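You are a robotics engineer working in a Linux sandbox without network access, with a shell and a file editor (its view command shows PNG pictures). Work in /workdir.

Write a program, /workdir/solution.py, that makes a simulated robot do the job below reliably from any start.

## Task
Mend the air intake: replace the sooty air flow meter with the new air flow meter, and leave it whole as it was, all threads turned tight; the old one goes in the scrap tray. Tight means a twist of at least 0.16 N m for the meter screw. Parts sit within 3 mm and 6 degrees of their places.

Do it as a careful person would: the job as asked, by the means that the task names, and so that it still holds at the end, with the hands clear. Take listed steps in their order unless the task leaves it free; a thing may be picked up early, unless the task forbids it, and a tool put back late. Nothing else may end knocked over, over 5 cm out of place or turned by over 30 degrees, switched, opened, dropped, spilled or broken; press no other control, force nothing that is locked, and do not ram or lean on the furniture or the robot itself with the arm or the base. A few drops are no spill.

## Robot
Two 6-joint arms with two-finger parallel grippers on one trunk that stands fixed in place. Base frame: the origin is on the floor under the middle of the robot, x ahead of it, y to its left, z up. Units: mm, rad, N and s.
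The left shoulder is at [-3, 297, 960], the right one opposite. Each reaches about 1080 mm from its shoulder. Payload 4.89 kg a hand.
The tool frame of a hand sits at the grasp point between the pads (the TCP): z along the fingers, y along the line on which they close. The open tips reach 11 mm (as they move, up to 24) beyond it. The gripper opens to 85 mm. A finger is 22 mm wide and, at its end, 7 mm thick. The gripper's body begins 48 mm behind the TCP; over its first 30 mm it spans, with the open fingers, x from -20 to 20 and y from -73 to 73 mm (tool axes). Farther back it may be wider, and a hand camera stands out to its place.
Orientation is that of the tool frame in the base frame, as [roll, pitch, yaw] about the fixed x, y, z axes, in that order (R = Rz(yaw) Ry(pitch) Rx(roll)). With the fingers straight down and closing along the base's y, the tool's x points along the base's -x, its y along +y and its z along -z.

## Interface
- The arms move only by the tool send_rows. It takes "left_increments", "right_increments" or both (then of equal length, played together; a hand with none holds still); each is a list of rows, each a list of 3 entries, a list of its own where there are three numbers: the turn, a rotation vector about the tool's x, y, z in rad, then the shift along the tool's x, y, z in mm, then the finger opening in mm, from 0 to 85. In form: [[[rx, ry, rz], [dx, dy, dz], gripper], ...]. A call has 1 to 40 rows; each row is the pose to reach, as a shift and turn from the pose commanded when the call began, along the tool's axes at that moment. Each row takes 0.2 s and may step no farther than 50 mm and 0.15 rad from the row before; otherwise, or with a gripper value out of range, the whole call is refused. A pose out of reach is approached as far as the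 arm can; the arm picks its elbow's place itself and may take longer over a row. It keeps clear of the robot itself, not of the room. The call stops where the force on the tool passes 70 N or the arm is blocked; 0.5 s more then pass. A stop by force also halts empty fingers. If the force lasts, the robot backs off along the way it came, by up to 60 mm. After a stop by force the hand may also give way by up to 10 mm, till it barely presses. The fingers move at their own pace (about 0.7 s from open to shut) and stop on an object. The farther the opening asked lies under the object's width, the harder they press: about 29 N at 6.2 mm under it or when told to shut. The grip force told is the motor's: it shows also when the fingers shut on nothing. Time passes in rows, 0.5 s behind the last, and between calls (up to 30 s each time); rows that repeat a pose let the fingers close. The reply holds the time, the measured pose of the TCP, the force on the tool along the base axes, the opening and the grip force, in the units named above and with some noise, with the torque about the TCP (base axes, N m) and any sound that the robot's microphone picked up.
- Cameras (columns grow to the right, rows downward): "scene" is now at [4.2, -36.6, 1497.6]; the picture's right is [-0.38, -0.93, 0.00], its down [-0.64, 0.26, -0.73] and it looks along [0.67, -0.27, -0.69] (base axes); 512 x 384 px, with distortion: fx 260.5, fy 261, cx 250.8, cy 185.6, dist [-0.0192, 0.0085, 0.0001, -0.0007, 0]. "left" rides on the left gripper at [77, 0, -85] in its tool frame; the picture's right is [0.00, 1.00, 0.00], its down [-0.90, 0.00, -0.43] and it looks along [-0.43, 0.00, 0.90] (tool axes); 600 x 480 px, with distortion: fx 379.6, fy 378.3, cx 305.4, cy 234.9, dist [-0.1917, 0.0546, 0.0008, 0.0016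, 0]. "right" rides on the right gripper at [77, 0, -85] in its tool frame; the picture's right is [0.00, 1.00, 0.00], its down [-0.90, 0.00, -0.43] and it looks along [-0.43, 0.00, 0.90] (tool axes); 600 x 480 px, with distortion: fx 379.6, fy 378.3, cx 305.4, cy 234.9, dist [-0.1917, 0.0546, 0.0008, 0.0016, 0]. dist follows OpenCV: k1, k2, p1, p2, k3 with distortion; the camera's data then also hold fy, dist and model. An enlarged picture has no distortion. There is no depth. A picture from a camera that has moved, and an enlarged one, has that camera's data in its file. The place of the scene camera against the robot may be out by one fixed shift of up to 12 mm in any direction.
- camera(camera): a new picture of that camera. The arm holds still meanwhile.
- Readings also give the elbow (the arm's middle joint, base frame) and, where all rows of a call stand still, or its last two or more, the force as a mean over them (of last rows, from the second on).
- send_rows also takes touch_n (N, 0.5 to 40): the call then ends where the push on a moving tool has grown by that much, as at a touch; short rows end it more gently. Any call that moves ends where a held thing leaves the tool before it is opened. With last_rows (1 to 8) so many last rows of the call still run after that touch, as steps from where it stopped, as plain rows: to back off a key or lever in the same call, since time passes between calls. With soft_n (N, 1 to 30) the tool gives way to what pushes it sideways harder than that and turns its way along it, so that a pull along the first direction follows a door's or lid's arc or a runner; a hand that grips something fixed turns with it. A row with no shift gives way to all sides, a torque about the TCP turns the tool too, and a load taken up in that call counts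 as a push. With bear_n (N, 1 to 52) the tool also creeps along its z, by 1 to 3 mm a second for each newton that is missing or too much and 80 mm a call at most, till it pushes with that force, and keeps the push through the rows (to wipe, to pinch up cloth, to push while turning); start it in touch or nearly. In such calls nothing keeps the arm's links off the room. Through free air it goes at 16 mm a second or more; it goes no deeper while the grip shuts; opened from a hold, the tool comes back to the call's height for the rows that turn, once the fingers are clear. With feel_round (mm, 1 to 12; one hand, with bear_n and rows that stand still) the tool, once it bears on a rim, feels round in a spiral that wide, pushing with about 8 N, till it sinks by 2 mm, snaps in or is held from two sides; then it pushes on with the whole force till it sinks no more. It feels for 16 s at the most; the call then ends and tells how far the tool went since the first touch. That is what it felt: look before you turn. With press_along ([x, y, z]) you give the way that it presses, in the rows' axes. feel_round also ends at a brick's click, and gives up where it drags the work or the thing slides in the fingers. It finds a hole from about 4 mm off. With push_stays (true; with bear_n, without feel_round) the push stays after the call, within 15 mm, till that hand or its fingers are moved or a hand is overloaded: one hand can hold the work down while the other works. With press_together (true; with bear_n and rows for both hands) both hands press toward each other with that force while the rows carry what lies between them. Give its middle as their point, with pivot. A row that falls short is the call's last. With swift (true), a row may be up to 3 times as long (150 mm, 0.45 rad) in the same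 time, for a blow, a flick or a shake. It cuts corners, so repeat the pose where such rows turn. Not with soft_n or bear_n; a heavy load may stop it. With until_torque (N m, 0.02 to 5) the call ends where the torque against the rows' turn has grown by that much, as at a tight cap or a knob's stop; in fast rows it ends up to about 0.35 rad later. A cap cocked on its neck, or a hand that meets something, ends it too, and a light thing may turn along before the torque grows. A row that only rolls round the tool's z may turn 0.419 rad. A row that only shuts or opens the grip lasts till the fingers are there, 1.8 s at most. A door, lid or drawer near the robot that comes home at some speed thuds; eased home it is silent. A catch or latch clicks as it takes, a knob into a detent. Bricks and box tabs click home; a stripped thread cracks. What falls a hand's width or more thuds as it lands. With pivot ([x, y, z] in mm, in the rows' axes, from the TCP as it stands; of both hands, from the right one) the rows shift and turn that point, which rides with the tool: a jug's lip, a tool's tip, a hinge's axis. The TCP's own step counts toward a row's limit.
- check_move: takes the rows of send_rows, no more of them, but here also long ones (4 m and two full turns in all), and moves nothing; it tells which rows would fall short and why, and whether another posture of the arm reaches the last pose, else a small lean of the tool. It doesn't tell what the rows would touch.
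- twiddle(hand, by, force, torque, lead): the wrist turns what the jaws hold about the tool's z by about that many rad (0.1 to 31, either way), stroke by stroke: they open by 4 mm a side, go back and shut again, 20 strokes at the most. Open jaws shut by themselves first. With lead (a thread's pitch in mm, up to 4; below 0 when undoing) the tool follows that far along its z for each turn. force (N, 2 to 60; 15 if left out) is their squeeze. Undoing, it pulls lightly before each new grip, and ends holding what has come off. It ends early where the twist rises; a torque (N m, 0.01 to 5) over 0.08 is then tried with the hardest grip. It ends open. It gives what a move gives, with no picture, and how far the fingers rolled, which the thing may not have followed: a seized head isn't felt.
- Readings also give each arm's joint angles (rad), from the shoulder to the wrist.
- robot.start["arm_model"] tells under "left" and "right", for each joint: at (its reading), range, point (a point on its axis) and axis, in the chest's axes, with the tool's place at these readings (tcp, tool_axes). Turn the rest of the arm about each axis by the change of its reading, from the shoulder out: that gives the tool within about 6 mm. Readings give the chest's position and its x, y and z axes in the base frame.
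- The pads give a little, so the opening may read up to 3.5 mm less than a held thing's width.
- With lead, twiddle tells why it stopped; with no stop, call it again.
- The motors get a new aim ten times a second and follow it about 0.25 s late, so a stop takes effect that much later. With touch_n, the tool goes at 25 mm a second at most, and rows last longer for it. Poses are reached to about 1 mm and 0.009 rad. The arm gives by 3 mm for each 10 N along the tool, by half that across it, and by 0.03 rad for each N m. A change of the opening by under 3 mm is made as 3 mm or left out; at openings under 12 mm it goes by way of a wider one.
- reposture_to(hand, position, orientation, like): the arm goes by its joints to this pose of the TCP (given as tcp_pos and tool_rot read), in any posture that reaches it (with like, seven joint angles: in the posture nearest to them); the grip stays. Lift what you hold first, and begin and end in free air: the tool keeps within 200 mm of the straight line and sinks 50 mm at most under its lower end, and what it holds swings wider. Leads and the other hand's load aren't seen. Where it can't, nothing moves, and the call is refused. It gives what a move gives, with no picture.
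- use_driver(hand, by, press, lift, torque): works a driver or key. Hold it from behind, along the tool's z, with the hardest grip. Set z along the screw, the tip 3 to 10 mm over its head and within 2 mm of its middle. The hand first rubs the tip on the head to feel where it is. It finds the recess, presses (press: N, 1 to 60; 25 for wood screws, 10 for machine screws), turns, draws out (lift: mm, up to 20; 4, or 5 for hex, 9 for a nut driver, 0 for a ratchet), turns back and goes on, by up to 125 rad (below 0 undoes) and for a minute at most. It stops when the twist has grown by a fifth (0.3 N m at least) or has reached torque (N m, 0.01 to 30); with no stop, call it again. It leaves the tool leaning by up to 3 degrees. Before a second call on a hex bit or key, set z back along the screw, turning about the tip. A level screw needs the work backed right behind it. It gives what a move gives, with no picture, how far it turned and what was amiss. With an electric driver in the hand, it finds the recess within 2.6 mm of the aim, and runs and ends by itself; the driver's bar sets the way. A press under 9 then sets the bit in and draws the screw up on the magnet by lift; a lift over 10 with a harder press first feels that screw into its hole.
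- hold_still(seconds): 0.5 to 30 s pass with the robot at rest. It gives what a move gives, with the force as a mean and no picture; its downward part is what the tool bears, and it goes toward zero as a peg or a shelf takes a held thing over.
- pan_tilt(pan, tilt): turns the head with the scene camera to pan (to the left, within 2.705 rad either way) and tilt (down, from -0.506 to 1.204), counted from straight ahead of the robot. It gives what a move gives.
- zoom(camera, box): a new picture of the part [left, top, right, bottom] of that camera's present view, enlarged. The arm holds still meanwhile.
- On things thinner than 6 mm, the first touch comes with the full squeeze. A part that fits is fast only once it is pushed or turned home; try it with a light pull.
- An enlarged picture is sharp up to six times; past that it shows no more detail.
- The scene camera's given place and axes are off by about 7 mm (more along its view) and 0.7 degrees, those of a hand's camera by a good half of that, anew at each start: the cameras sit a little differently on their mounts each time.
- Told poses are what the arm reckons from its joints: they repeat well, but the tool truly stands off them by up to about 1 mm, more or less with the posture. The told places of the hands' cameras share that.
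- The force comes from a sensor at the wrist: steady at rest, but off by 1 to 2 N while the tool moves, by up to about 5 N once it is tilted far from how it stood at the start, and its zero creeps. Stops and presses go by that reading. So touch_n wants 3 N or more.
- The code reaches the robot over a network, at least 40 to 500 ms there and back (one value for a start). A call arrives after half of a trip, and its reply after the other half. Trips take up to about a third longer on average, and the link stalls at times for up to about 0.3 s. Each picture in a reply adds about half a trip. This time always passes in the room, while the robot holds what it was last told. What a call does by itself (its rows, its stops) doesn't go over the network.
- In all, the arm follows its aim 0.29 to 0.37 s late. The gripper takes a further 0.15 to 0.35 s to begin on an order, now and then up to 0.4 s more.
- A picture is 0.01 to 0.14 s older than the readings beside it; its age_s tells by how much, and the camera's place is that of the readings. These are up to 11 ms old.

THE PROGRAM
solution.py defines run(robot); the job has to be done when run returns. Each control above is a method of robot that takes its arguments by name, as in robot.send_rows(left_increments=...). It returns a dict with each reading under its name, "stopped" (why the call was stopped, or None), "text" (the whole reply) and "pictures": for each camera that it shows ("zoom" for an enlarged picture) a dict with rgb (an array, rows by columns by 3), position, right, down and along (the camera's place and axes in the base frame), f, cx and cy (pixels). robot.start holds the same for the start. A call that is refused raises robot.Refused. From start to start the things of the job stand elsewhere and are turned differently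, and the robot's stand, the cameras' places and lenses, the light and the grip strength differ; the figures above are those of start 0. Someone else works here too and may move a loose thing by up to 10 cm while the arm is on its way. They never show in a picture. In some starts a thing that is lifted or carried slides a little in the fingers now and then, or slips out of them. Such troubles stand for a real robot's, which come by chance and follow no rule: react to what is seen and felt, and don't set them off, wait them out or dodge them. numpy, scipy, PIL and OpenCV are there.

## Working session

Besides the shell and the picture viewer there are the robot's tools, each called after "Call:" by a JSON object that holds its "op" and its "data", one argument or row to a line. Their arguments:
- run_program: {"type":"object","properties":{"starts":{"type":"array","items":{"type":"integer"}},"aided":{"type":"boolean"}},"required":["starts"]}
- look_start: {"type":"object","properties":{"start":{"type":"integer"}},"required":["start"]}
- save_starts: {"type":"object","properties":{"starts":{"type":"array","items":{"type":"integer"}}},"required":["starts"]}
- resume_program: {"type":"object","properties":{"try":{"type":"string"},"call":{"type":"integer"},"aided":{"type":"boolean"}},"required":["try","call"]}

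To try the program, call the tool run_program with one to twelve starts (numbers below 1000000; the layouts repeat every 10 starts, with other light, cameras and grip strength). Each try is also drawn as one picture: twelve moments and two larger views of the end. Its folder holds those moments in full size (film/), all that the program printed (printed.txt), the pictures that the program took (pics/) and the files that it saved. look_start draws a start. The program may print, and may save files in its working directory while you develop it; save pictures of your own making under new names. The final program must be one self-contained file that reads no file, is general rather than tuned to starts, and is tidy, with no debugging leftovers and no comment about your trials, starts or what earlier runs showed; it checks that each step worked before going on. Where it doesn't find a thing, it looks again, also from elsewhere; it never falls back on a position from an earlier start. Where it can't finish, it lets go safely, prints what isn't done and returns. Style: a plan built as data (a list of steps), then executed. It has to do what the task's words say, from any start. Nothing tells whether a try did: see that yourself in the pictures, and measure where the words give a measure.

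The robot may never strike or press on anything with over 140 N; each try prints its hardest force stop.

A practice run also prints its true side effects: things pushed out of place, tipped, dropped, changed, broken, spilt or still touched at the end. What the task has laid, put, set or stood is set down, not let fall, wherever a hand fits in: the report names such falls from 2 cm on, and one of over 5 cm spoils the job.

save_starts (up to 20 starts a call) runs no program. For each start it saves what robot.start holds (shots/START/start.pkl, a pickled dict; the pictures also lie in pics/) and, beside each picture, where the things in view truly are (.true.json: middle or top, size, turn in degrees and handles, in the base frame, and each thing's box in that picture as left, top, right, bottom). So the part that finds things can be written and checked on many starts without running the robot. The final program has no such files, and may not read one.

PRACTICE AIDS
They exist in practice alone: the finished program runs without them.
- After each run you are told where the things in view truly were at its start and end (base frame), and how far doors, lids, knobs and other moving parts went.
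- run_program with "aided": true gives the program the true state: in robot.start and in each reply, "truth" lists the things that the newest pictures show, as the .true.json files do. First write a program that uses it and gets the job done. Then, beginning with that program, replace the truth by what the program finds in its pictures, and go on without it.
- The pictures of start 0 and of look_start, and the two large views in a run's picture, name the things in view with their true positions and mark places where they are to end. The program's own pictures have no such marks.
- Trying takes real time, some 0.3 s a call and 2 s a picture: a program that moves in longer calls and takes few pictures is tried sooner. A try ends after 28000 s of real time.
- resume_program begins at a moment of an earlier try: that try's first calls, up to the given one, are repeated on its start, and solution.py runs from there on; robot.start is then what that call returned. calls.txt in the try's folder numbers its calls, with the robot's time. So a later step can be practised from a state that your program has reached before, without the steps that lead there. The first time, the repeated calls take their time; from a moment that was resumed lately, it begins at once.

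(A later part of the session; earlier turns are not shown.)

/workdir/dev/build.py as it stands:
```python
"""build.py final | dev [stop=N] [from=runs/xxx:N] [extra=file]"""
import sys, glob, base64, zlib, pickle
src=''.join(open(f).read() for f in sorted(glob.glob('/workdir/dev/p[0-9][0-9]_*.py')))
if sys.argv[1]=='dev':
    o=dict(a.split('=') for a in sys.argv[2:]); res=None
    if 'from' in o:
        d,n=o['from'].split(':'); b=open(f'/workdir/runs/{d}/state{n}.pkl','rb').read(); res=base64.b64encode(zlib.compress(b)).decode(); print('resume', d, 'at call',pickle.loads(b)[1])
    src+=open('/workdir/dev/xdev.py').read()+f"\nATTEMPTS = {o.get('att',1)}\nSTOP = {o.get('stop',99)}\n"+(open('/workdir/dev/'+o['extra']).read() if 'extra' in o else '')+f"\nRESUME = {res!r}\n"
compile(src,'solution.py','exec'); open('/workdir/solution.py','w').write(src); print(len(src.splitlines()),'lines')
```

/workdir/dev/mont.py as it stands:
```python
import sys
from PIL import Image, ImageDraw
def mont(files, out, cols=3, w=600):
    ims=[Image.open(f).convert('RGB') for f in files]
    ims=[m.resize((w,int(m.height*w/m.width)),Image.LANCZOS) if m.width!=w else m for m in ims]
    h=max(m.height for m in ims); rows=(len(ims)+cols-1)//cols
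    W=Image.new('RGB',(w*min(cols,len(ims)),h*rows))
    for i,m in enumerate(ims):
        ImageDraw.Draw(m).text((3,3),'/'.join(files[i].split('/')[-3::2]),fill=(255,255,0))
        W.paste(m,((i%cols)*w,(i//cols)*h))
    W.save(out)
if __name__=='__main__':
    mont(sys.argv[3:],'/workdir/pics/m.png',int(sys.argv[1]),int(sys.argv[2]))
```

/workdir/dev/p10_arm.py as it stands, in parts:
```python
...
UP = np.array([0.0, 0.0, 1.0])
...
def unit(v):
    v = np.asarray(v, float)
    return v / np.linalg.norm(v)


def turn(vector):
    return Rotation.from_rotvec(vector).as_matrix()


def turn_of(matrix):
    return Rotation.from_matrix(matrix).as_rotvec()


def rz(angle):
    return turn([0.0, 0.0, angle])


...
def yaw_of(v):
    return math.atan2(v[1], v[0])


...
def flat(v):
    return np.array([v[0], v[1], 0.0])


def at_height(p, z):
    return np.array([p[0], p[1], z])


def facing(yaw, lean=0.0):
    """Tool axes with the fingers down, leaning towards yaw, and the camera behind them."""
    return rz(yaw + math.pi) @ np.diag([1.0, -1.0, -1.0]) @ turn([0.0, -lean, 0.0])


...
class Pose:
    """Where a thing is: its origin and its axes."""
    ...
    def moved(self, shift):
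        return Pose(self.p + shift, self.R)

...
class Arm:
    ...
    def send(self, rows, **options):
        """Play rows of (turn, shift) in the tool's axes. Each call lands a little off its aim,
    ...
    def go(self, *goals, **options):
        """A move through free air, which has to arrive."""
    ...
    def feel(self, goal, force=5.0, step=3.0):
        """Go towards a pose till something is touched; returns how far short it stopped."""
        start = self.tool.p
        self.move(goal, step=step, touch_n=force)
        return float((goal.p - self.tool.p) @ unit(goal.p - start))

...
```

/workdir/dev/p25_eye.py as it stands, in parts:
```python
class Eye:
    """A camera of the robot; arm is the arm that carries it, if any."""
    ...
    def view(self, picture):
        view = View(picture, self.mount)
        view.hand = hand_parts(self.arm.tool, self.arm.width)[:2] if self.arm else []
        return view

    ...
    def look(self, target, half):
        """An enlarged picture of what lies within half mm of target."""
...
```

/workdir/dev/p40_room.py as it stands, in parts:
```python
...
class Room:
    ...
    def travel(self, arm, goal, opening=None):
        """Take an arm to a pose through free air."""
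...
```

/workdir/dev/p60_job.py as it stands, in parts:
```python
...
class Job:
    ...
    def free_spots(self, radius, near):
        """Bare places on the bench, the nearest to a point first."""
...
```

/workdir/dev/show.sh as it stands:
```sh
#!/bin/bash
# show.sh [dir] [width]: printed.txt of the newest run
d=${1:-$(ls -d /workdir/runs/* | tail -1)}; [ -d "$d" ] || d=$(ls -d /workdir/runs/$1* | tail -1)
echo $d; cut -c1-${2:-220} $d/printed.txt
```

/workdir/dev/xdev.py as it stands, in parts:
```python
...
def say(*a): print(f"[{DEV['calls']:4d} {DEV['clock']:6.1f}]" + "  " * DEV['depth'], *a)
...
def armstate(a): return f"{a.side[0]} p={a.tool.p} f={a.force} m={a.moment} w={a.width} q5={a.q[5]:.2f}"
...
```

```bash
cd /workdir/dev; ./show.sh | tail -n +8; cd ../runs/016_start35; ls pics | grep png | tr '\n' ' '
```

```text
[  22   42.8] find_seat [] -> P([ 813.1  -268.3   834.63] y-44.9 t0.0)  
[  22   42.8] ==== 3 stand the new meter in the meter stand
[  30   56.0] find_loose [new meter] -> P([ 511.51 -128.06  754.28] y-25.7 t81.4)  cpu 3.1
[  30   56.0]      shares [0.77, 0.4, 0.49, 0.77, 0.35, 0.36]
[  30   56.0] choose_grasp [new meter, <generator object meter_grasps at 0x7f04bd38e680>, [P([650.99 -84.08 789.63] y0.0 t0.0), P([650.99 -84.08 789.63] y15.0 t0.0), P([650.99 -84.08 789.63] y30.0 t0.0), P([650.99 -84.08
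[  32   64.8]   still_there [new meter] -> True  
[  32   64.8]        shares [0.74]
[  33   68.7]   feel [P([ 496.68 -154.4   771.28] y-110.9 t143.2), 6.00, 5.00] -> -0.08 r p=[ 496.8 -154.3  771.3] f=[-0.1  0.7  1.3] m=[-0.15  0.08 -0.05] w=42.5 q5=-1.02 
[  34   70.5]   grip [0.00] -> 28.00 r p=[ 496.8 -154.3  771.2] f=[-0.1  0.5  1.3] m=[-0.13  0.09 -0.04] w=28.0 q5=-1.02 
[  34   70.5] take [new meter, G(w28.0 z[ 0.   -0.71 -0.71] y[-1.  0.  0.])] -> None  
[  35   74.2] feel [P([ 496.73 -154.36  836.27] y-110.9 t143.2), 15.00, 5.00] -> 0.47 r p=[ 496.4 -154.2  835.8] f=[0.3 0.2 0. ] m=[-0.03  0.09 -0.02] w=28.0 q5=-1.02 
[  37   76.9] find_standing [stand] -> P([ 625.59 -109.75  739.63] y135.1 t0.0)  
[  37   76.9] place_for_load [[P([651.01 -84.26 789.63] y0.0 t0.0), P([651.01 -84.26 789.63] y15.0 t0.0), P([651.01 -84.26 789.63] y30.0 t0.0), P([651.01 -84.26 789.63] y45.0 t0.0)..48]] -> P([ 600.17 -135.24  789.63] y-
[  39   89.0]      stop: stopped in row 20 (right hand): the force on the tool changed by as much as was asked; the commanded pose now lies on the row's line, as far along as the tool g
[  39   89.0] feel [P([ 603.38 -147.23  820.89] y105.0 t135.0), 5.00, 3.00] -> 2.21 r p=[ 603.5 -147.5  823.1] f=[1.8 2.2 2.2] m=[-0.36  0.17  0.21] w=28.0 q5=1.15 
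[  40   90.5]   grip [42.00] -> 42.00 r p=[ 603.5 -147.6  823.1] f=[1.7 2.1 1.4] m=[-0.35  0.17  0.21] w=42.0 q5=1.15 
[  41   92.5] let_go [] -> None  
[  45  101.0] find_near [new meter] -> P([ 599.99 -134.75  790.07] y-164.7 t0.4)  
[  45  101.0]      shares [0.9]
[  45  101.0] ==== 4 bring the left hand beside the work
[  47  109.7] ==== 5 fetch the driver
[  53  119.8] find_loose [driver] -> P([1009.67 -365.62  744.88] y-27.2 t0.1)  cpu 2.5
[  53  119.8]      shares [0.88, 0.89, 0.9, 0.51, 0.5, 0.5]
[  53  119.8] choose_grasp [driver, <generator object driver_grasps at 0x7f04bcd5d470>, [P([450.59  40.25 804.63] y-180.0 t0.0), P([450.59  40.25 804.63] y-120.0 t0.0), P([450.59  40.25 804.63] y-60.0 t0.0), P([450.59  4
[  55  126.7]   still_there [driver] -> True  
[  55  126.7]        shares [0.94]
[  56  130.4]   feel [P([1007.53 -367.12  851.03] y-147.2 t165.1), 6.00, 5.00] -> 0.33 r p=[1007.5 -367.6  851.3] f=[-0.7 -0.2  0.6] m=[ 0.03 -0.08 -0.01] w=42.0 q5=-0.68 
[  57  132.4]   grip [0.00] -> 26.80 r p=[1007.5 -367.7  851.2] f=[-1.2 -0.2  0.7] m=[ 0.02 -0.15 -0.02] w=26.8 q5=-0.68 
[  57  132.4] take [driver, G(w27.0 z[ 0.13  0.22 -0.97] y[-0.87  0.5   0.  ])] -> None  
[  58  136.1] feel [P([1007.52 -367.35  916.12] y-147.2 t165.1), 15.00, 5.00] -> -0.07 r p=[1007.9 -367.7  916.2] f=[-0.2  0.  -1. ] m=[ 0.02 -0.03 -0.03] w=26.8 q5=-0.68 
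[  58  136.1]   place_for_load [[P([450.59  40.25 804.63] y-180.0 t0.0), P([450.59  40.25 804.63] y-120.0 t0.0), P([450.59  40.25 804.63] y-60.0 t0.0), P([450.59  40.25 804.63] y0.0 t0.0)..6], 1.70] -> P([450.59  40.25 8
[  61  147.3]   feel [P([449.08  37.63 911.05] y-120.0 t165.0), 6.00, 5.00] -> 0.15 r p=[450.   37.6 911.2] f=[0.3 0.3 0.2] m=[-0.07  0.06  0.01] w=26.8 q5=-0.44 
[  62  149.1]   grip [0.00] -> 5.50 l p=[451.   48.3 844. ] f=[-0.4  0.9  0.7] m=[ 0.   -0.24  0.23] w=5.5 q5=-1.46 
[  63  150.9]     grip [40.80] -> 40.80 r p=[449.1  37.6 910.9] f=[0.7 0.2 0.4] m=[-0.03  0.11  0.01] w=40.8 q5=-0.44 
[  64  152.8]   let_go [] -> None  
[  64  152.8] pass_driver [] -> None  
[  64  152.8] ==== 6 take the driver along the fingers
[  68  162.6] find_near [driver] -> P([450.25  40.22 804.75] y-2.9 t0.2)  
[  68  162.6]      shares [0.77]
[  68  162.6] choose_grasp [driver, [G(w27.0 z[ 0. -0. -1.] y[0. 1. 0.]), G(w27.0 z[-0.  0. -1.] y[-0. -1.  0.])], [P([450.25  40.22 804.75] y-2.9 t0.2)]] -> G(w27.0 z[ 0. -0. -1.] y[0. 1. 0.])  
[  70  165.6]   still_there [driver] -> True  
[  70  165.6]        shares [0.77]
[  71  169.4]   feel [P([450.55  40.39 909.32] y177.1 t179.8), 6.00, 5.00] -> -0.32 r p=[450.8  40.4 909. ] f=[-0.2  0.2  0.6] m=[-0.03 -0.05  0.  ] w=40.8 q5=0.69 
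[  72  171.1]   grip [0.00] -> 27.50 r p=[450.8  40.5 909.1] f=[-0.3 -0.3  0.6] m=[ 0.14 -0.02  0.02] w=27.5 q5=0.69 
[  72  171.1] take [driver, G(w27.0 z[ 0. -0. -1.] y[0. 1. 0.])] -> None  
[  73  173.0] grip [40.00] -> 40.00 l p=[450.8  48.2 844. ] f=[-1.4  0.7  0.6] m=[ 0.02 -0.16  0.16] w=40.0 q5=-1.46 
[  74  176.6] feel [P([450.66  40.42 974.21] y177.1 t179.7), 15.00, 5.00] -> 0.31 r p=[450.6  40.3 973.9] f=[ 0.2 -0.2 -0.1] m=[ 0.03  0.01 -0.02] w=27.5 q5=0.69 
[  74  176.6] ==== 7 undo the first screw
[  78  187.7] see_screws [P([ 813.1  -268.3   834.63] y-44.9 t0.0)] -> [[[ 798.64 -247.19  844.18], [ 822.14 -293.37  844.58]], [V, V]]  
[  81  197.1] stroke [-1, 10.00] -> 843.05 r p=[ 799.  -247.1  947.3] f=[-1.6 -0.2  8.5] m=[-0.03  0.07 -0.02] w=27.2 q5=-2.36 
[  82  201.3] wind_back [[ 798.64 -247.19  844.18], -1] -> None r p=[ 798.3 -247.5  948.4] f=[ 0.8 -0.5  3.8] m=[-0.01 -0.05 -0.02] w=26.8 q5=2.36 
[  83  206.1] stroke [-1, 10.00] -> 844.85 r p=[ 798.3 -247.8  949.1] f=[ 0.  -0.3  8.5] m=[ 0.08  0.01 -0.02] w=26.8 q5=-2.35 
[  84  210.3] wind_back [[ 798.64 -247.19  844.18], -1] -> None r p=[ 798.3 -247.5  949.2] f=[ 1.6 -0.1  1.5] m=[ 0.03 -0.09 -0.01] w=26.8 q5=2.35 
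[  85  215.1] stroke [-1, 10.00] -> 845.45 r p=[ 798.6 -246.9  949.7] f=[0.9 1.1 8.7] m=[ 0.2  -0.17 -0.01] w=26.8 q5=-2.35 
[  86  219.3] wind_back [[ 798.64 -247.19  844.18], -1] -> None r p=[ 798.4 -247.5  949.7] f=[1.7 0.2 0.2] m=[ 0.12 -0.23  0.  ] w=26.8 q5=2.35 
[  87  224.0] stroke [-1, 10.00] -> 845.95 r p=[ 798.5 -247.   950.2] f=[1.6 0.4 9. ] m=[ 0.23 -0.27 -0.01] w=26.8 q5=-2.36 
[  88  228.2] wind_back [[ 798.64 -247.19  844.18], -1] -> None r p=[ 798.  -248.3  950.2] f=[2.3 0.4 2.1] m=[ 0.19 -0.2  -0.01] w=26.8 q5=2.35 
[  89  233.0] stroke [-1, 10.00] -> 846.65 r p=[ 798.6 -247.9  950.9] f=[ 1.3  1.6 10.1] m=[ 0.23 -0.15 -0.03] w=26.8 q5=-2.36 
[  90  237.2] wind_back [[ 798.64 -247.19  844.18], -1] -> None r p=[ 797.9 -247.6  952.8] f=[2.1 0.  3.9] m=[ 0.01 -0.22 -0.01] w=26.8 q5=2.36 
[  91  242.0] stroke [-1, 10.00] -> 847.15 r p=[ 798.2 -247.1  951.4] f=[2.3 0.7 8.9] m=[ 0.15 -0.23 -0.02] w=26.8 q5=-2.35 
[  92  246.2] wind_back [[ 798.64 -247.19  844.18], -1] -> None r p=[ 798.5 -247.3  952.6] f=[ 1.6 -0.7  4.7] m=[ 0.13 -0.28 -0.01] w=26.8 q5=2.36 
[  93  250.9] stroke [-1, 10.00] -> 847.75 r p=[ 798.8 -247.   952. ] f=[ 0.8  1.1 10.4] m=[ 0.26 -0.13 -0.01] w=26.8 q5=-2.35 
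[  94  255.1] wind_back [[ 798.64 -247.19  844.18], -1] -> None r p=[ 797.9 -248.3  953.7] f=[2.7 0.3 3.1] m=[ 0.12 -0.29 -0.01] w=26.8 q5=2.36 
[  95  259.9] stroke [-1, 10.00] -> 848.35 r p=[ 798.5 -247.5  952.6] f=[0.8 1.  9.3] m=[ 0.19 -0.17 -0.01] w=26.8 q5=-2.36 
[  96  264.2] wind_back [[ 798.64 -247.19  844.18], -1] -> None r p=[ 797.8 -247.8  954.7] f=[ 0.9 -0.5  7.3] m=[ 0.08 -0.11 -0.01] w=26.8 q5=2.36 
[  97  268.9] stroke [-1, 10.00] -> 841.86 r p=[ 799.2 -248.1  946.1] f=[ 3.3 -1.4  7.6] m=[ 0.06 -0.39 -0.76] w=27.5 q5=-2.33 
[ 103  281.5] see_screws [P([ 813.1  -268.3   834.63] y-44.9 t0.0)] -> [[[ 798.37 -247.36  848.46], [ 822.3  -293.45  844.03]], [V, V]]  
undo the first screw: the screw is not out of its thread
[ 103  281.5] recover [] -> None  
[ 103  281.5] FAILED undo the first screw
[ 103  281.5] end
000_left.png 000_right.png 000_scene.png 003_scene.png 004_zoom.png 007_right.png 009_zoom.png 012_zoom.png 014_zoom.png 017_zoom.png 019_zoom.png 022_zoom.png 024_zoom.png 027_zoom.png 029_right.png 032_zoom.png 034_zoom.png 037_zoom.png 040_zoom.png 047_zoom.png 056_zoom.png 059_zoom.png 064_zoom.png 067_zoom.png 069_zoom.png 072_zoom.png 086_zoom.png 089_zoom.png 091_zoom.png 098_zoom.png 101_zoom.png 130_zoom.png 132_zoom.png 
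```

```bash
cd /workdir; cut -c1-150 runs/010_start5/printed.txt | head -40; python3 dev/mont.py 3 500 runs/016_start35/pics/{086,091,098,101,130,132}_zoom.png
```

```text
True
fk [-0.63  0.89 -0.37] [0. 0. 0.] sign 0.9999994272269555
[508.2] over: r p=[ 798.4 -247.   974.6] q7=2.37 f=[-0.6  0.   0.3] m=[ 0.02 -0.11  0.01] w=26.9 
[511.1] bear: r p=[ 798.3 -247.3  949.2] q7=2.37 f=[-0.5  0.3  0.3] m=[-0.05 -0.06  0.  ] w=26.9 
[515.3] turned: r p=[ 799.2 -248.2  948.2] q7=-2.35 f=[-1.7 -0.9  8.4] m=[-0.16  0.04 -0.02] w=26.9 
[519.4] back: r p=[ 798.7 -247.7  948.4] q7=2.36 f=[-0.2  0.5  2.9] m=[-0.12  0.   -0.02] w=26.9 
       -43.0 [832.0, 848.0]
[521.3] bear: r p=[ 798.6 -247.6  948.4] q7=2.36 f=[-0.3  0.3  5.6] m=[-0.1   0.01 -0.02] w=26.9 
[525.5] turned: r p=[ 798.6 -247.5  948.9] q7=-2.35 f=[-1.2 -0.1  7.3] m=[-0.3   0.05 -0.01] w=26.9 
[529.6] back: r p=[ 798.8 -247.8  948.9] q7=2.36 f=[0.  0.3 1.9] m=[-0.09 -0.1  -0.02] w=26.9 
       -136.0 [833.0, 848.0]
[531.4] bear: r p=[ 798.9 -247.7  948.9] q7=2.36 f=[-0.5  0.2  5.5] m=[-0.1  -0.06  0.  ] w=26.9 
[535.8] turned: r p=[ 799.  -248.1  949.6] q7=-2.35 f=[-0.3 -1.3  8.2] m=[-0.17 -0.03 -0.01] w=26.9 
[540.0] back: r p=[ 798.8 -248.3  949.6] q7=2.36 f=[-0.7  0.1  3. ] m=[-0.05 -0.05 -0.03] w=26.9 
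       134.0 [833.0, 849.0]
[541.8] bear: r p=[ 798.8 -248.2  949.6] q7=2.36 f=[-1.   0.   5.2] m=[-0.05 -0.03 -0.04] w=26.9 
[546.0] turned: r p=[ 798.8 -248.1  950.2] q7=-2.35 f=[-1.4 -0.8  7.1] m=[-0.13  0.02  0.01] w=26.9 
[550.1] back: r p=[ 799.2 -247.7  950.2] q7=2.36 f=[-0.5  0.1  2.2] m=[-0.02 -0.07 -0.01] w=26.9 
       44.0 [834.0, 849.0]
[551.9] bear: r p=[ 799.2 -247.6  950.2] q7=2.36 f=[-1.1  0.6  4.7] m=[-0.09 -0.08 -0.01] w=26.9 
[556.0] turned: r p=[ 798.7 -248.6  950.8] q7=-2.35 f=[-1.1 -0.4  6.9] m=[-0.08  0.01 -0.01] w=26.9 
[560.1] back: r p=[ 798.9 -248.1  950.8] q7=2.36 f=[-0.3  0.   1.2] m=[-0.03 -0.03 -0.02] w=26.9 
       -46.0 [835.0, 850.0]
[562.0] bear: r p=[ 798.9 -248.1  950.8] q7=2.36 f=[-0.7 -0.1  4.7] m=[-0.01  0.02 -0.01] w=26.9 
[566.1] turned: r p=[ 798.9 -248.2  950.8] q7=-2.35 f=[-1.6 -0.3  8.3] m=[-0.07  0.03  0.01] w=26.9 
[570.2] back: r p=[ 798.3 -247.8  950.7] q7=2.36 f=[-0.6 -0.1  1.7] m=[ 0.   -0.06 -0.01] w=26.9 
       -133.0 [835.0, 850.0]
[572.1] bear: r p=[ 798.4 -247.4  950.7] q7=2.36 f=[-1.  -0.8  4.7] m=[-0.01 -0.03 -0.01] w=26.9 
[576.3] turned: r p=[ 799.  -247.8  950.8] q7=-2.35 f=[-0.7 -0.2  8.4] m=[-0.07  0.11 -0.01] w=26.9 
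[580.5] back: r p=[ 798.3 -248.   950.9] q7=2.36 f=[-0.3 -0.3  1.4] m=[ 0.04 -0.01 -0.02] w=26.9 
       139.0 [835.0, 850.0]
[582.4] bear: r p=[ 798.2 -248.   950.9] q7=2.36 f=[-0.4 -0.3  4.6] m=[ 0.01  0.02 -0.02] w=26.9 
[586.5] turned: r p=[ 799.  -248.   950.7] q7=-2.35 f=[-1.1 -0.9  9.1] m=[-0.11  0.06 -0.02] w=26.9 
[590.7] back: r p=[ 798.4 -247.2  950.8] q7=2.36 f=[-0.3 -0.3  1.6] m=[-0.02  0.01 -0.01] w=26.9 
       48.0 [835.0, 850.0]
```

View /workdir/pics/m.png

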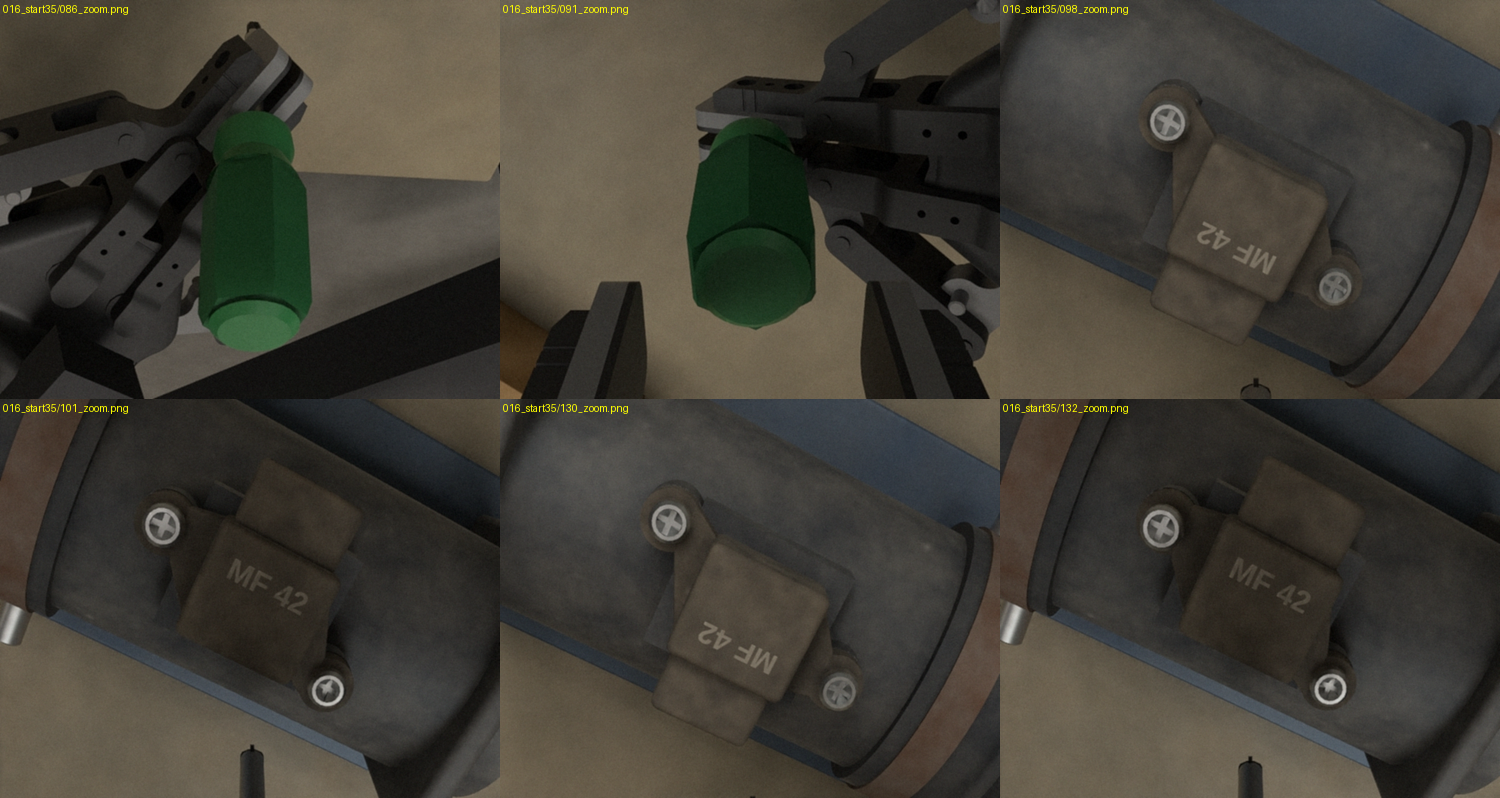

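```bash
cd /workdir/dev; cat > x1.py <<'E'
def keep(view, name):
    pickle.dump(view.__dict__, open(name + '.pkl', 'wb')); cv2.imwrite(name + '.png', view.rgb[..., ::-1])
def extra(job):
    R, L = job.right, job.left; say(R.load.in_hand, R.load.in_hand.R)
    le = Eye(R.robot, 'left', L)
    tip = job.depot.p
    t0 = R.aim
    base = Pose(at_height(t0.p, tip[2] + 104.3), facing(t0.yaw + math.pi)); base = Pose(base.p, base.R @ rz(-1.5 - R.q[5]))
    R.go(base.moved(65 * UP)); R.go(base, step=10)
    for k in range(3):
        if k: R.send([(a * UP, np.zeros(3)) for a in np.linspace(0, math.pi / 2, 5)[1:]])
        v = le.look(tip + 5 * UP, 12.0); v.tool = (R.tool.p, R.tool.R); keep(v, f'left{k}'); say(armstate(R), R.tool.R[:, 0])
    R.go(R.aim.moved(90 * UP), step=15)
    spot = job.free_spots(50.0, tip + 130 * unit(flat(R.base - tip)))
    spot = [s for s in spot if np.linalg.norm(flat(s - tip)) > 110][0]
    tool = Pose(spot + (104.3 + 30) * UP, facing(yaw_of(spot - R.base)))
    job.room.travel(R, tool)
    for n, z, h in (('tip', 8, 14.0), ('handle', 90, 45.0)):
        v = job.sight.eye.look((R.tool @ R.load.in_hand)(z * UP), h); v.tool = (R.tool.p, R.tool.R); keep(v, n)
    R.go(tool.moved(-25 * UP), step=8); R.feel(tool.moved(-34 * UP), 3.0, 1.0); say('tip length', R.tool.p[2] - job.sight.level, R.force)
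    R.go(tool)
    for kw in (dict(pivot=[1.0, 0.5, 104.0]), {}):
        try:
            R.send([(a * UP, np.zeros(3)) for a in (0.39, 0.78, 0.39, 0.0)], **kw); say('ok', kw, armstate(R))
        except Trouble as e: say(e)
    try:
        e = np.array([1.0, 0.5, 0]); R.send([(a * UP, e - rz(a) @ e) for a in (0.39, 0.78, 0.39, 0.0)]); say('ok shift', armstate(R))
    except Trouble as e: say(e)
    try:
        c = turn([0.01, 0, 0]); R.send([(turn_of(c @ rz(a)), np.array([1.0, 0, 0])) for a in (0, 0.39, 0.78, 0.39, 0.0)]); say('ok tilt', armstate(R))
    except Trouble as e: say(e)
E
python3 build.py dev stop=7 from=016_start35:7 extra=x1.py
```

```text
resume 016_start35 at call 74
1931 lines
```

Call:
{"op": "resume_program", "data": {
  "try": "runs/016_start35",
  "call": 74,
  "aided": true
}}

```text
start 35: the program crashed; ended at 177 s after 0 calls; force stops 0; side effects: meter driver is still touched; picture: runs/017_start35/film.png
truly, at the start (base frame, mm): new air flow meter middle [517.0, -115.0, 757.0], turned -26.0 degrees; meter screw middle [799.0, -247.0, 837.0], turned -45.0 degrees; meter screw middle [822.0, -293.0, 837.0], turned -45.0 degrees; sooty air flow meter middle [816.0, -265.0, 822.0], turned -45.0 degrees; scrap tray top [902.0, -478.0, 744.0], turned -45.0 degrees; meter stand middle [626.0, -110.0, 765.0], turned -45.0 degrees
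truly, at the end (base frame, mm): new air flow meter middle [602.0, -139.0, 777.0], turned -165.0 degrees; meter screw middle [799.0, -247.0, 837.0], turned -45.0 degrees; sooty air flow meter middle [816.0, -265.0, 822.0], turned -45.0 degrees; scrap tray top [902.0, -478.0, 744.0], turned -45.0 degrees; green screwdriver middle [450.0, 40.0, 932.0], turned 0.0 degrees; meter stand middle [626.0, -110.0, 765.0], turned -45.0 degrees
[  74  176.6] P([  0.25   0.   104.25] y180.0 t180.0) [[-1.  0. -0.]
 [ 0.  1.  0.]
 [ 0. -0. -1.]]
Traceback (most recent call last):
  File "solution.py", line 1894, in run
    if 'extra' in globals(): extra(job)
                             ~~~~~^^^^^
  File "solution.py", line 1903, in extra
    le = Eye(R.robot, 'left', L)
  File "solution.py", line 472, in __init__
    self.wide = View(robot.start["pictures"][name], self.mount)
                     ~~~~~~~~~~~~~~~~~~~~~~~^^^^^^
KeyError: 'left'
```

```bash
cd /workdir/dev; sed -i "s/    le = Eye(R.robot, 'left', L)/    R.robot.start = dict(R.robot.start, pictures=R.robot.camera(camera='left')['pictures']); le = Eye(R.robot, 'left', L)/" x1.py; python3 build.py dev stop=7 from=016_start35:7 extra=x1.py
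```

```text
resume 016_start35 at call 74
1931 lines
```

Call:
{"op": "resume_program", "data": {
  "try": "runs/016_start35",
  "call": 74,
  "aided": true
}}

```text
start 35: the program crashed; ended at 186 s after 5 calls; force stops 0; side effects: none; picture: runs/018_start35/film.png
truly, at the start (base frame, mm): new air flow meter middle [517.0, -115.0, 757.0], turned -26.0 degrees; meter screw middle [799.0, -247.0, 837.0], turned -45.0 degrees; meter screw middle [822.0, -293.0, 837.0], turned -45.0 degrees; sooty air flow meter middle [816.0, -265.0, 822.0], turned -45.0 degrees; scrap tray top [902.0, -478.0, 744.0], turned -45.0 degrees; meter stand middle [626.0, -110.0, 765.0], turned -45.0 degrees
truly, at the end (base frame, mm): new air flow meter middle [602.0, -139.0, 777.0], turned -165.0 degrees; meter screw middle [799.0, -247.0, 837.0], turned -45.0 degrees; sooty air flow meter middle [816.0, -265.0, 822.0], turned -45.0 degrees; green screwdriver middle [445.0, 8.0, 790.0], turned 19.0 degrees; meter stand middle [626.0, -110.0, 765.0], turned -45.0 degrees
[  74  176.6] P([  0.25   0.   104.25] y180.0 t180.0) [[-1.  0. -0.]
 [ 0.  1.  0.]
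 [ 0. -0. -1.]]
[  78  183.7] r p=[450.5  40.4 908.8] f=[-0.2 -0.2 -0.4] m=[ 0.04 -0.02  0.  ] w=27.5 q5=-1.50 [ 0.54 -0.84  0.  ]
[  79  186.1]    stop: stopped in row 4 (right hand): the held thing left the tool; the commanded pose is now the measured one
Traceback (most recent call last):
  File "solution.py", line 1894, in run
    if 'extra' in globals(): extra(job)
                             ~~~~~^^^^^
  File "solution.py", line 1909, in extra
    if k: R.send([(a * UP, np.zeros(3)) for a in np.linspace(0, math.pi / 2, 5)[1:]])
          ~~~~~~^^^^^^^^^^^^^^^^^^^^^^^^^^^^^^^^^^^^^^^^^^^^^^^^^^^^^^^^^^^^^^^^^^^^^
  File "solution.py", line 228, in send
    reply = self.call("send_rows", **{self.side + "_increments": rows}, **options)
  File "solution.py", line 215, in call
    self.check_load()
    ~~~~~~~~~~~~~~~^^
  File "solution.py", line 221, in check_load
    raise Slipped(lost.name, self.tool @ lost.in_hand)
<run_path>.Slipped: the driver slipped out of the fingers
```

```bash
cd /workdir; d=$(ls -d runs/* | tail -1); python3 dev/mont.py 3 500 $d/left{0,1,2}.png $d/tip.png $d/handle.png
```

```text
Traceback (most recent call last):
  File "/workdir/dev/mont.py", line 13, in <module>
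    mont(sys.argv[3:],'/workdir/pics/m.png',int(sys.argv[1]),int(sys.argv[2]))
    ~~~~^^^^^^^^^^^^^^^^^^^^^^^^^^^^^^^^^^^^^^^^^^^^^^^^^^^^^^^^^^^^^^^^^^^^^^
  File "/workdir/dev/mont.py", line 4, in mont
    ims=[Image.open(f).convert('RGB') for f in files]
         ~~~~~~~~~~^^^
FileNotFoundError: [Errno 2] No such file or directory: 'runs/018_start35/left1.png'
```

View /workdir/pics/m.png

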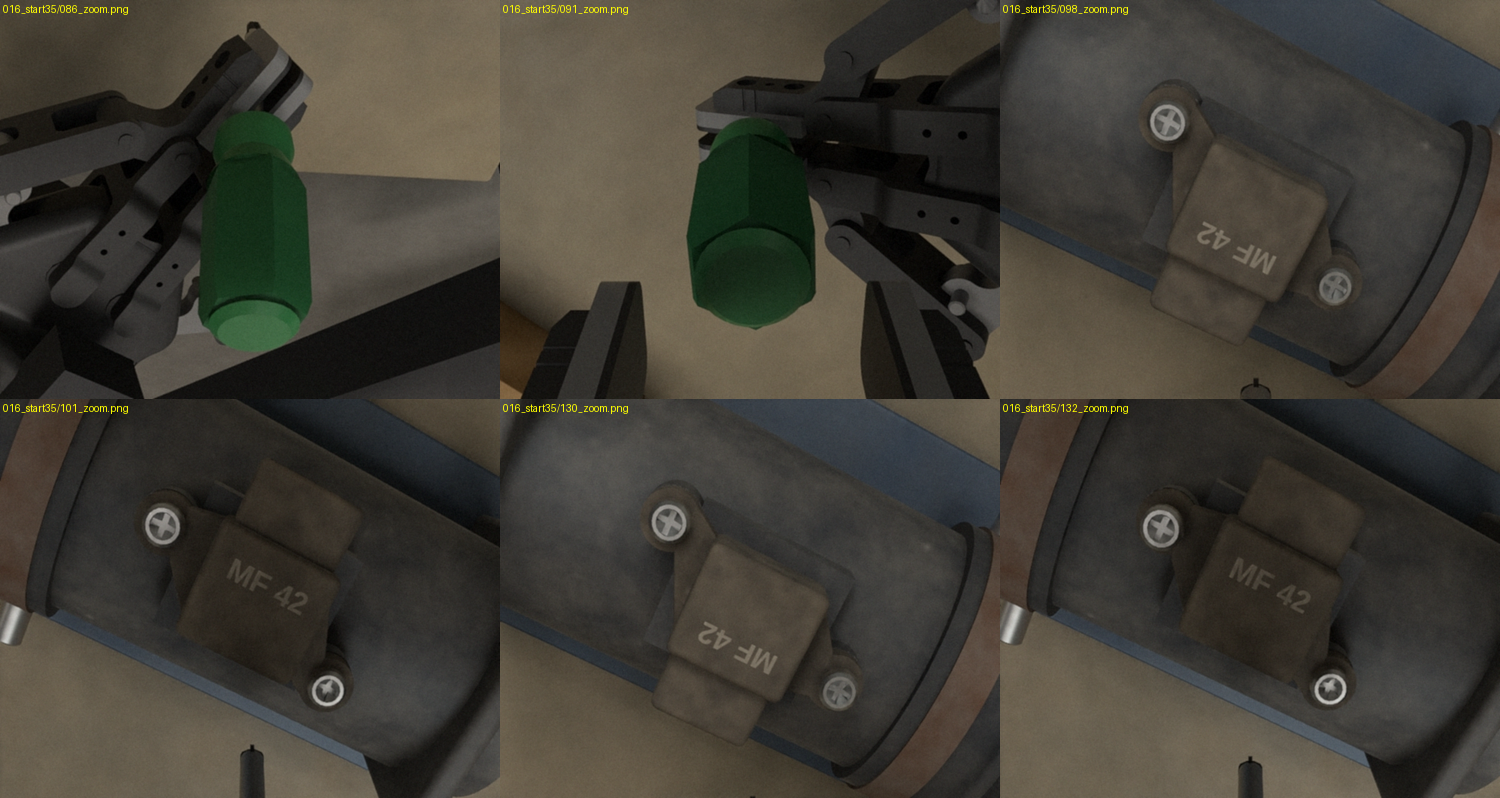

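```bash
cd /workdir; d=runs/018_start35; tail -8 $d/calls.txt | cut -c1-200; ls $d/film; python3 dev/mont.py 3 500 $d/left0.png $(ls $d/film/*.png | tail -5)
```

```text
72 171.1 s send_rows
73 173.0 s send_rows
74 176.6 s send_rows
75 176.9 s camera
76 181.3 s send_rows
77 183.7 s send_rows
78 184.0 s zoom
79 186.1 s send_rows
00_173s.png
01_173s.png
02_173s.png
03_184s.png
04_184s.png
05_184s.png
06_184s.png
07_184s.png
08_184s.png
09_186s.png
10_186s.png
11_186s.png
```

View /workdir/pics/m.png

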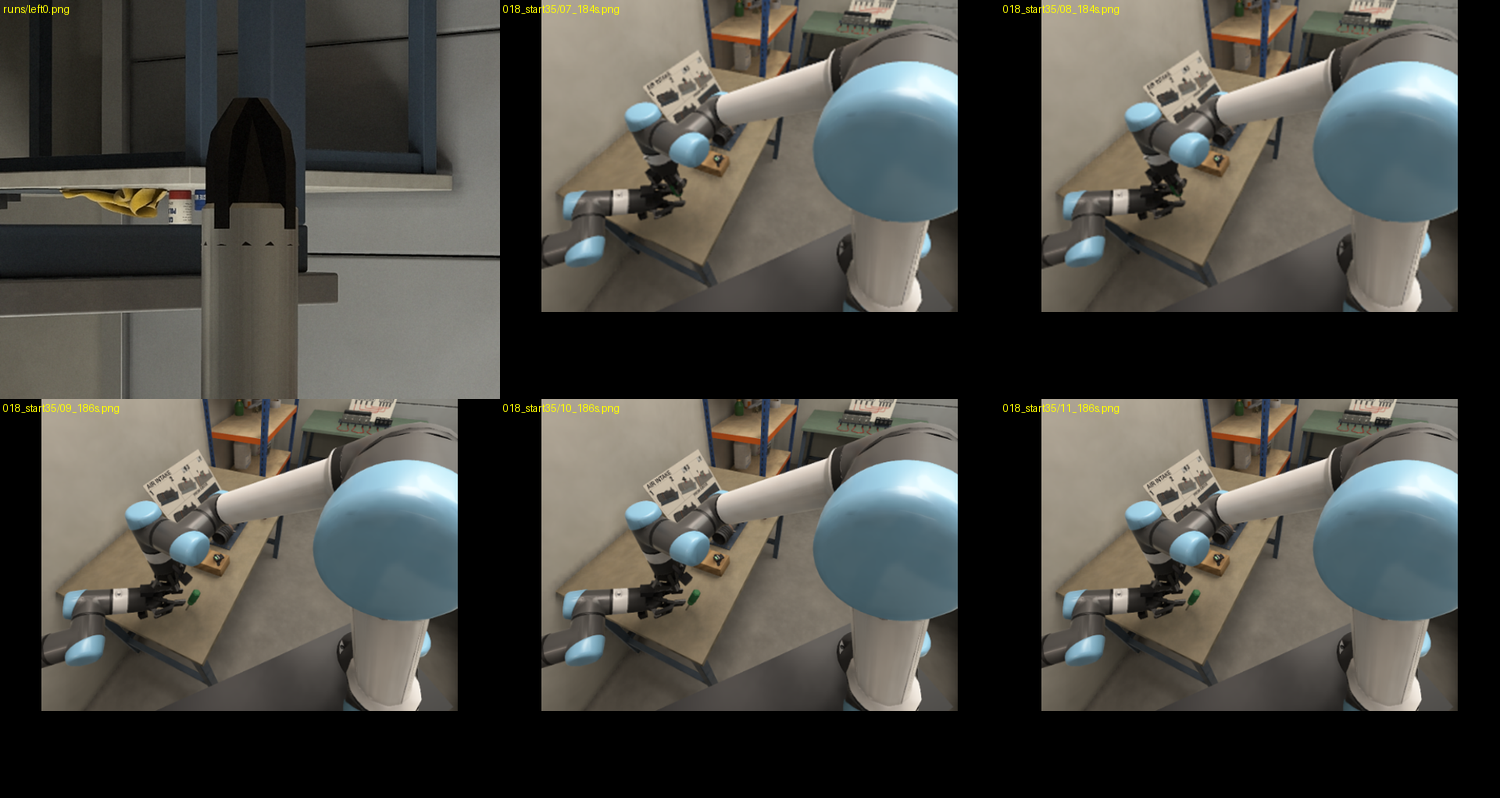

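View /workdir/runs/018_start35/film.png

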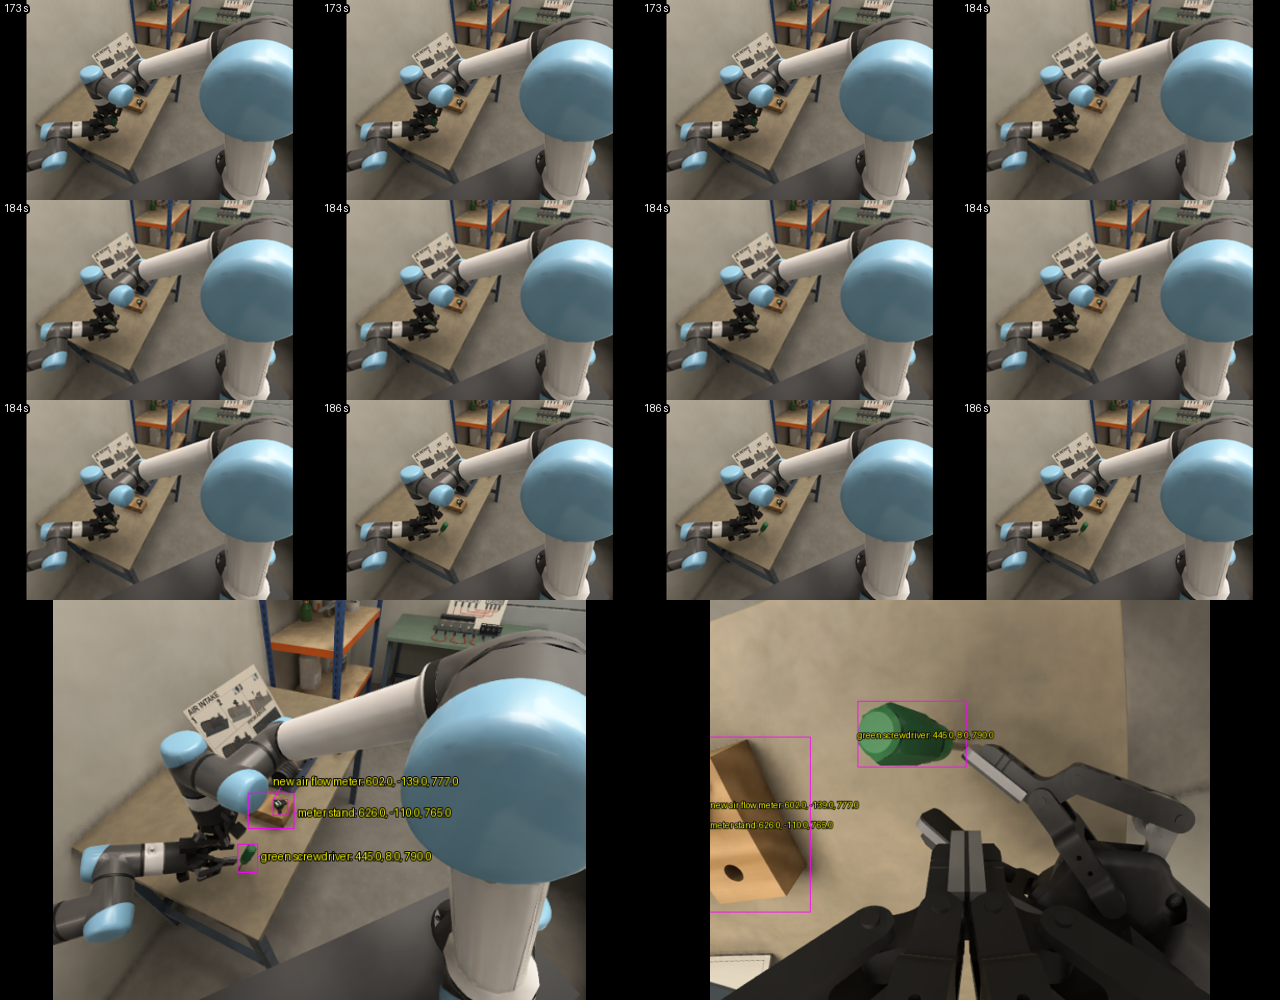

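```bash
cd /workdir/dev; python3 build.py dev stop=7 extra=x1.py
```

```text
1931 lines
```

Call:
{"op": "run_program", "data": {
  "starts": [5],
  "aided": true
}}

```text
start 5: the program ran to its end; ended at 208 s after 92 calls; force stops 0; side effects: meter driver is still touched; picture: runs/019_start5/film.png
truly, at the start (base frame, mm): new air flow meter middle [517.0, -116.0, 757.0], turned -26.0 degrees; meter screw middle [799.0, -248.0, 837.0], turned -45.0 degrees; meter screw middle [822.0, -294.0, 837.0], turned -45.0 degrees; sooty air flow meter middle [816.0, -265.0, 822.0], turned -45.0 degrees; scrap tray top [902.0, -478.0, 744.0], turned -45.0 degrees; meter stand middle [626.0, -110.0, 765.0], turned -45.0 degrees
truly, at the end (base frame, mm): new air flow meter middle [603.0, -139.0, 777.0], turned -165.0 degrees; meter screw middle [799.0, -248.0, 837.0], turned -45.0 degrees; sooty air flow meter middle [816.0, -265.0, 822.0], turned -45.0 degrees; green screwdriver middle [401.0, -61.0, 832.0], turned 47.0 degrees; meter stand middle [626.0, -110.0, 765.0], turned -45.0 degrees
-0.3  0.6] m=[0.01 0.01 0.  ] w=42.0 q5=-0.44 
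[  63  151.6]   let_go [] -> None  
[  63  151.6] pass_driver [] -> None  
[  63  151.6] ==== 6 take the driver along the fingers
[  67  161.3] find_near [driver] -> P([451.45  39.88 806.81] y-1.3 t0.3)  
[  67  161.3]      shares [0.79]
[  67  161.3] choose_grasp [driver, [G(w27.0 z[ 0. -0. -1.] y[0. 1. 0.]), G(w27.0 z[-0.  0. -1.] y[-0. -1.  0.])], [P([451.45  39.88 806.81] y-1.3 t0.3)]] -> G(w27.0 z[ 0. -0. -1.] y[0. 1. 0.])  
[  69  164.2]   still_there [driver] -> True  
[  69  164.2]        shares [0.85]
[  70  168.1]   feel [P([451.22  39.43 911.37] y178.7 t179.7), 6.00, 5.00] -> 0.33 r p=[451.2  39.4 911.7] f=[-0.4  0.   0.8] m=[ 0.   -0.08 -0.01] w=41.6 q5=0.66 
[  71  169.8]   grip [0.00] -> 26.90 r p=[451.2  39.4 911.7] f=[ 0.  -0.1  0.9] m=[0.25 0.03 0.03] w=26.9 q5=0.66 
[  71  169.8] take [driver, G(w27.0 z[ 0. -0. -1.] y[0. 1. 0.])] -> None  
[  72  171.9] grip [40.00] -> 39.90 l p=[451.   48.  846.4] f=[ 1.6 -2.3 -3.1] m=[-0.3  -0.02 -0.01] w=39.9 q5=-1.46 
[  73  175.5] feel [P([451.21  39.41 976.52] y178.8 t179.7), 15.00, 5.00] -> -0.08 r p=[451.1  39.2 976.6] f=[-0.1 -0.4 -0.4] m=[ 0.04 -0.04 -0.02] w=26.9 q5=0.66 
[  73  175.5] P([ -0.02   0.   104.9 ] y180.0 t180.0) [[-1.  0. -0.]
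 [ 0.  1.  0.]
 [ 0. -0. -1.]]
[  77  182.5] r p=[451.6  39.2 910.1] f=[-0.2 -0.1  0.1] m=[ 0.03 -0.05  0.  ] w=26.9 q5=-1.50 [ 0.54 -0.84 -0.  ]
[  79  184.7] r p=[451.6  39.3 910.5] f=[-0.3  0.1 -0.2] m=[-0.01 -0.06 -0.02] w=26.9 q5=0.07 [-0.84 -0.54 -0.  ]
[  81  187.0] r p=[451.5  39.3 909.7] f=[-0.3  0.  -0.1] m=[-0.01 -0.06 -0.01] w=26.9 q5=1.64 [-0.54  0.84 -0.  ]
[  87  199.1]      stop: stopped in row 8 (right hand): the force on the tool changed by as much as was asked; the commanded pose now lies on the row's line, as far along as the tool go
[  87  199.1] feel [P([401.08 -59.74 841.22] y-133.4 t180.0), 3.00, 1.00] -> 4.70 r p=[400.7 -59.4 845.9] f=[0.  0.3 1. ] m=[-0.07  0.01  0.  ] w=26.9 q5=-0.27 
[  87  199.1] tip length 104.97887348665665 [0.  0.3 1. ]
[  89  202.1] ok {'pivot': [1.0, 0.5, 104.0]} r p=[401.2 -61.  875.2] f=[-0.3  0.3 -0.1] m=[-0.03 -0.05 -0.02] w=26.9 q5=-0.28
[  90  203.8] ok {} r p=[401.5 -60.  875.2] f=[ 0.2 -0.2 -0.9] m=[ 0.01  0.02 -0.01] w=26.9 q5=-0.27
[  91  205.6] ok shift r p=[401.3 -60.3 875.1] f=[-0.1  0.1 -0.1] m=[-0.01 -0.02 -0.02] w=26.9 q5=-0.27
[  92  207.6] ok tilt r p=[400.8 -60.8 874.6] f=[-0.1 -0.4 -0.2] m=[ 0.05 -0.02  0.01] w=26.9 q5=-0.26
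[  92  207.6] end
```

```bash
cd /workdir; d=$(ls -d runs/* | tail -1); python3 dev/mont.py 3 500 $d/left{0,1,2}.png $d/tip.png $d/handle.png
```

```text
(no output)
```

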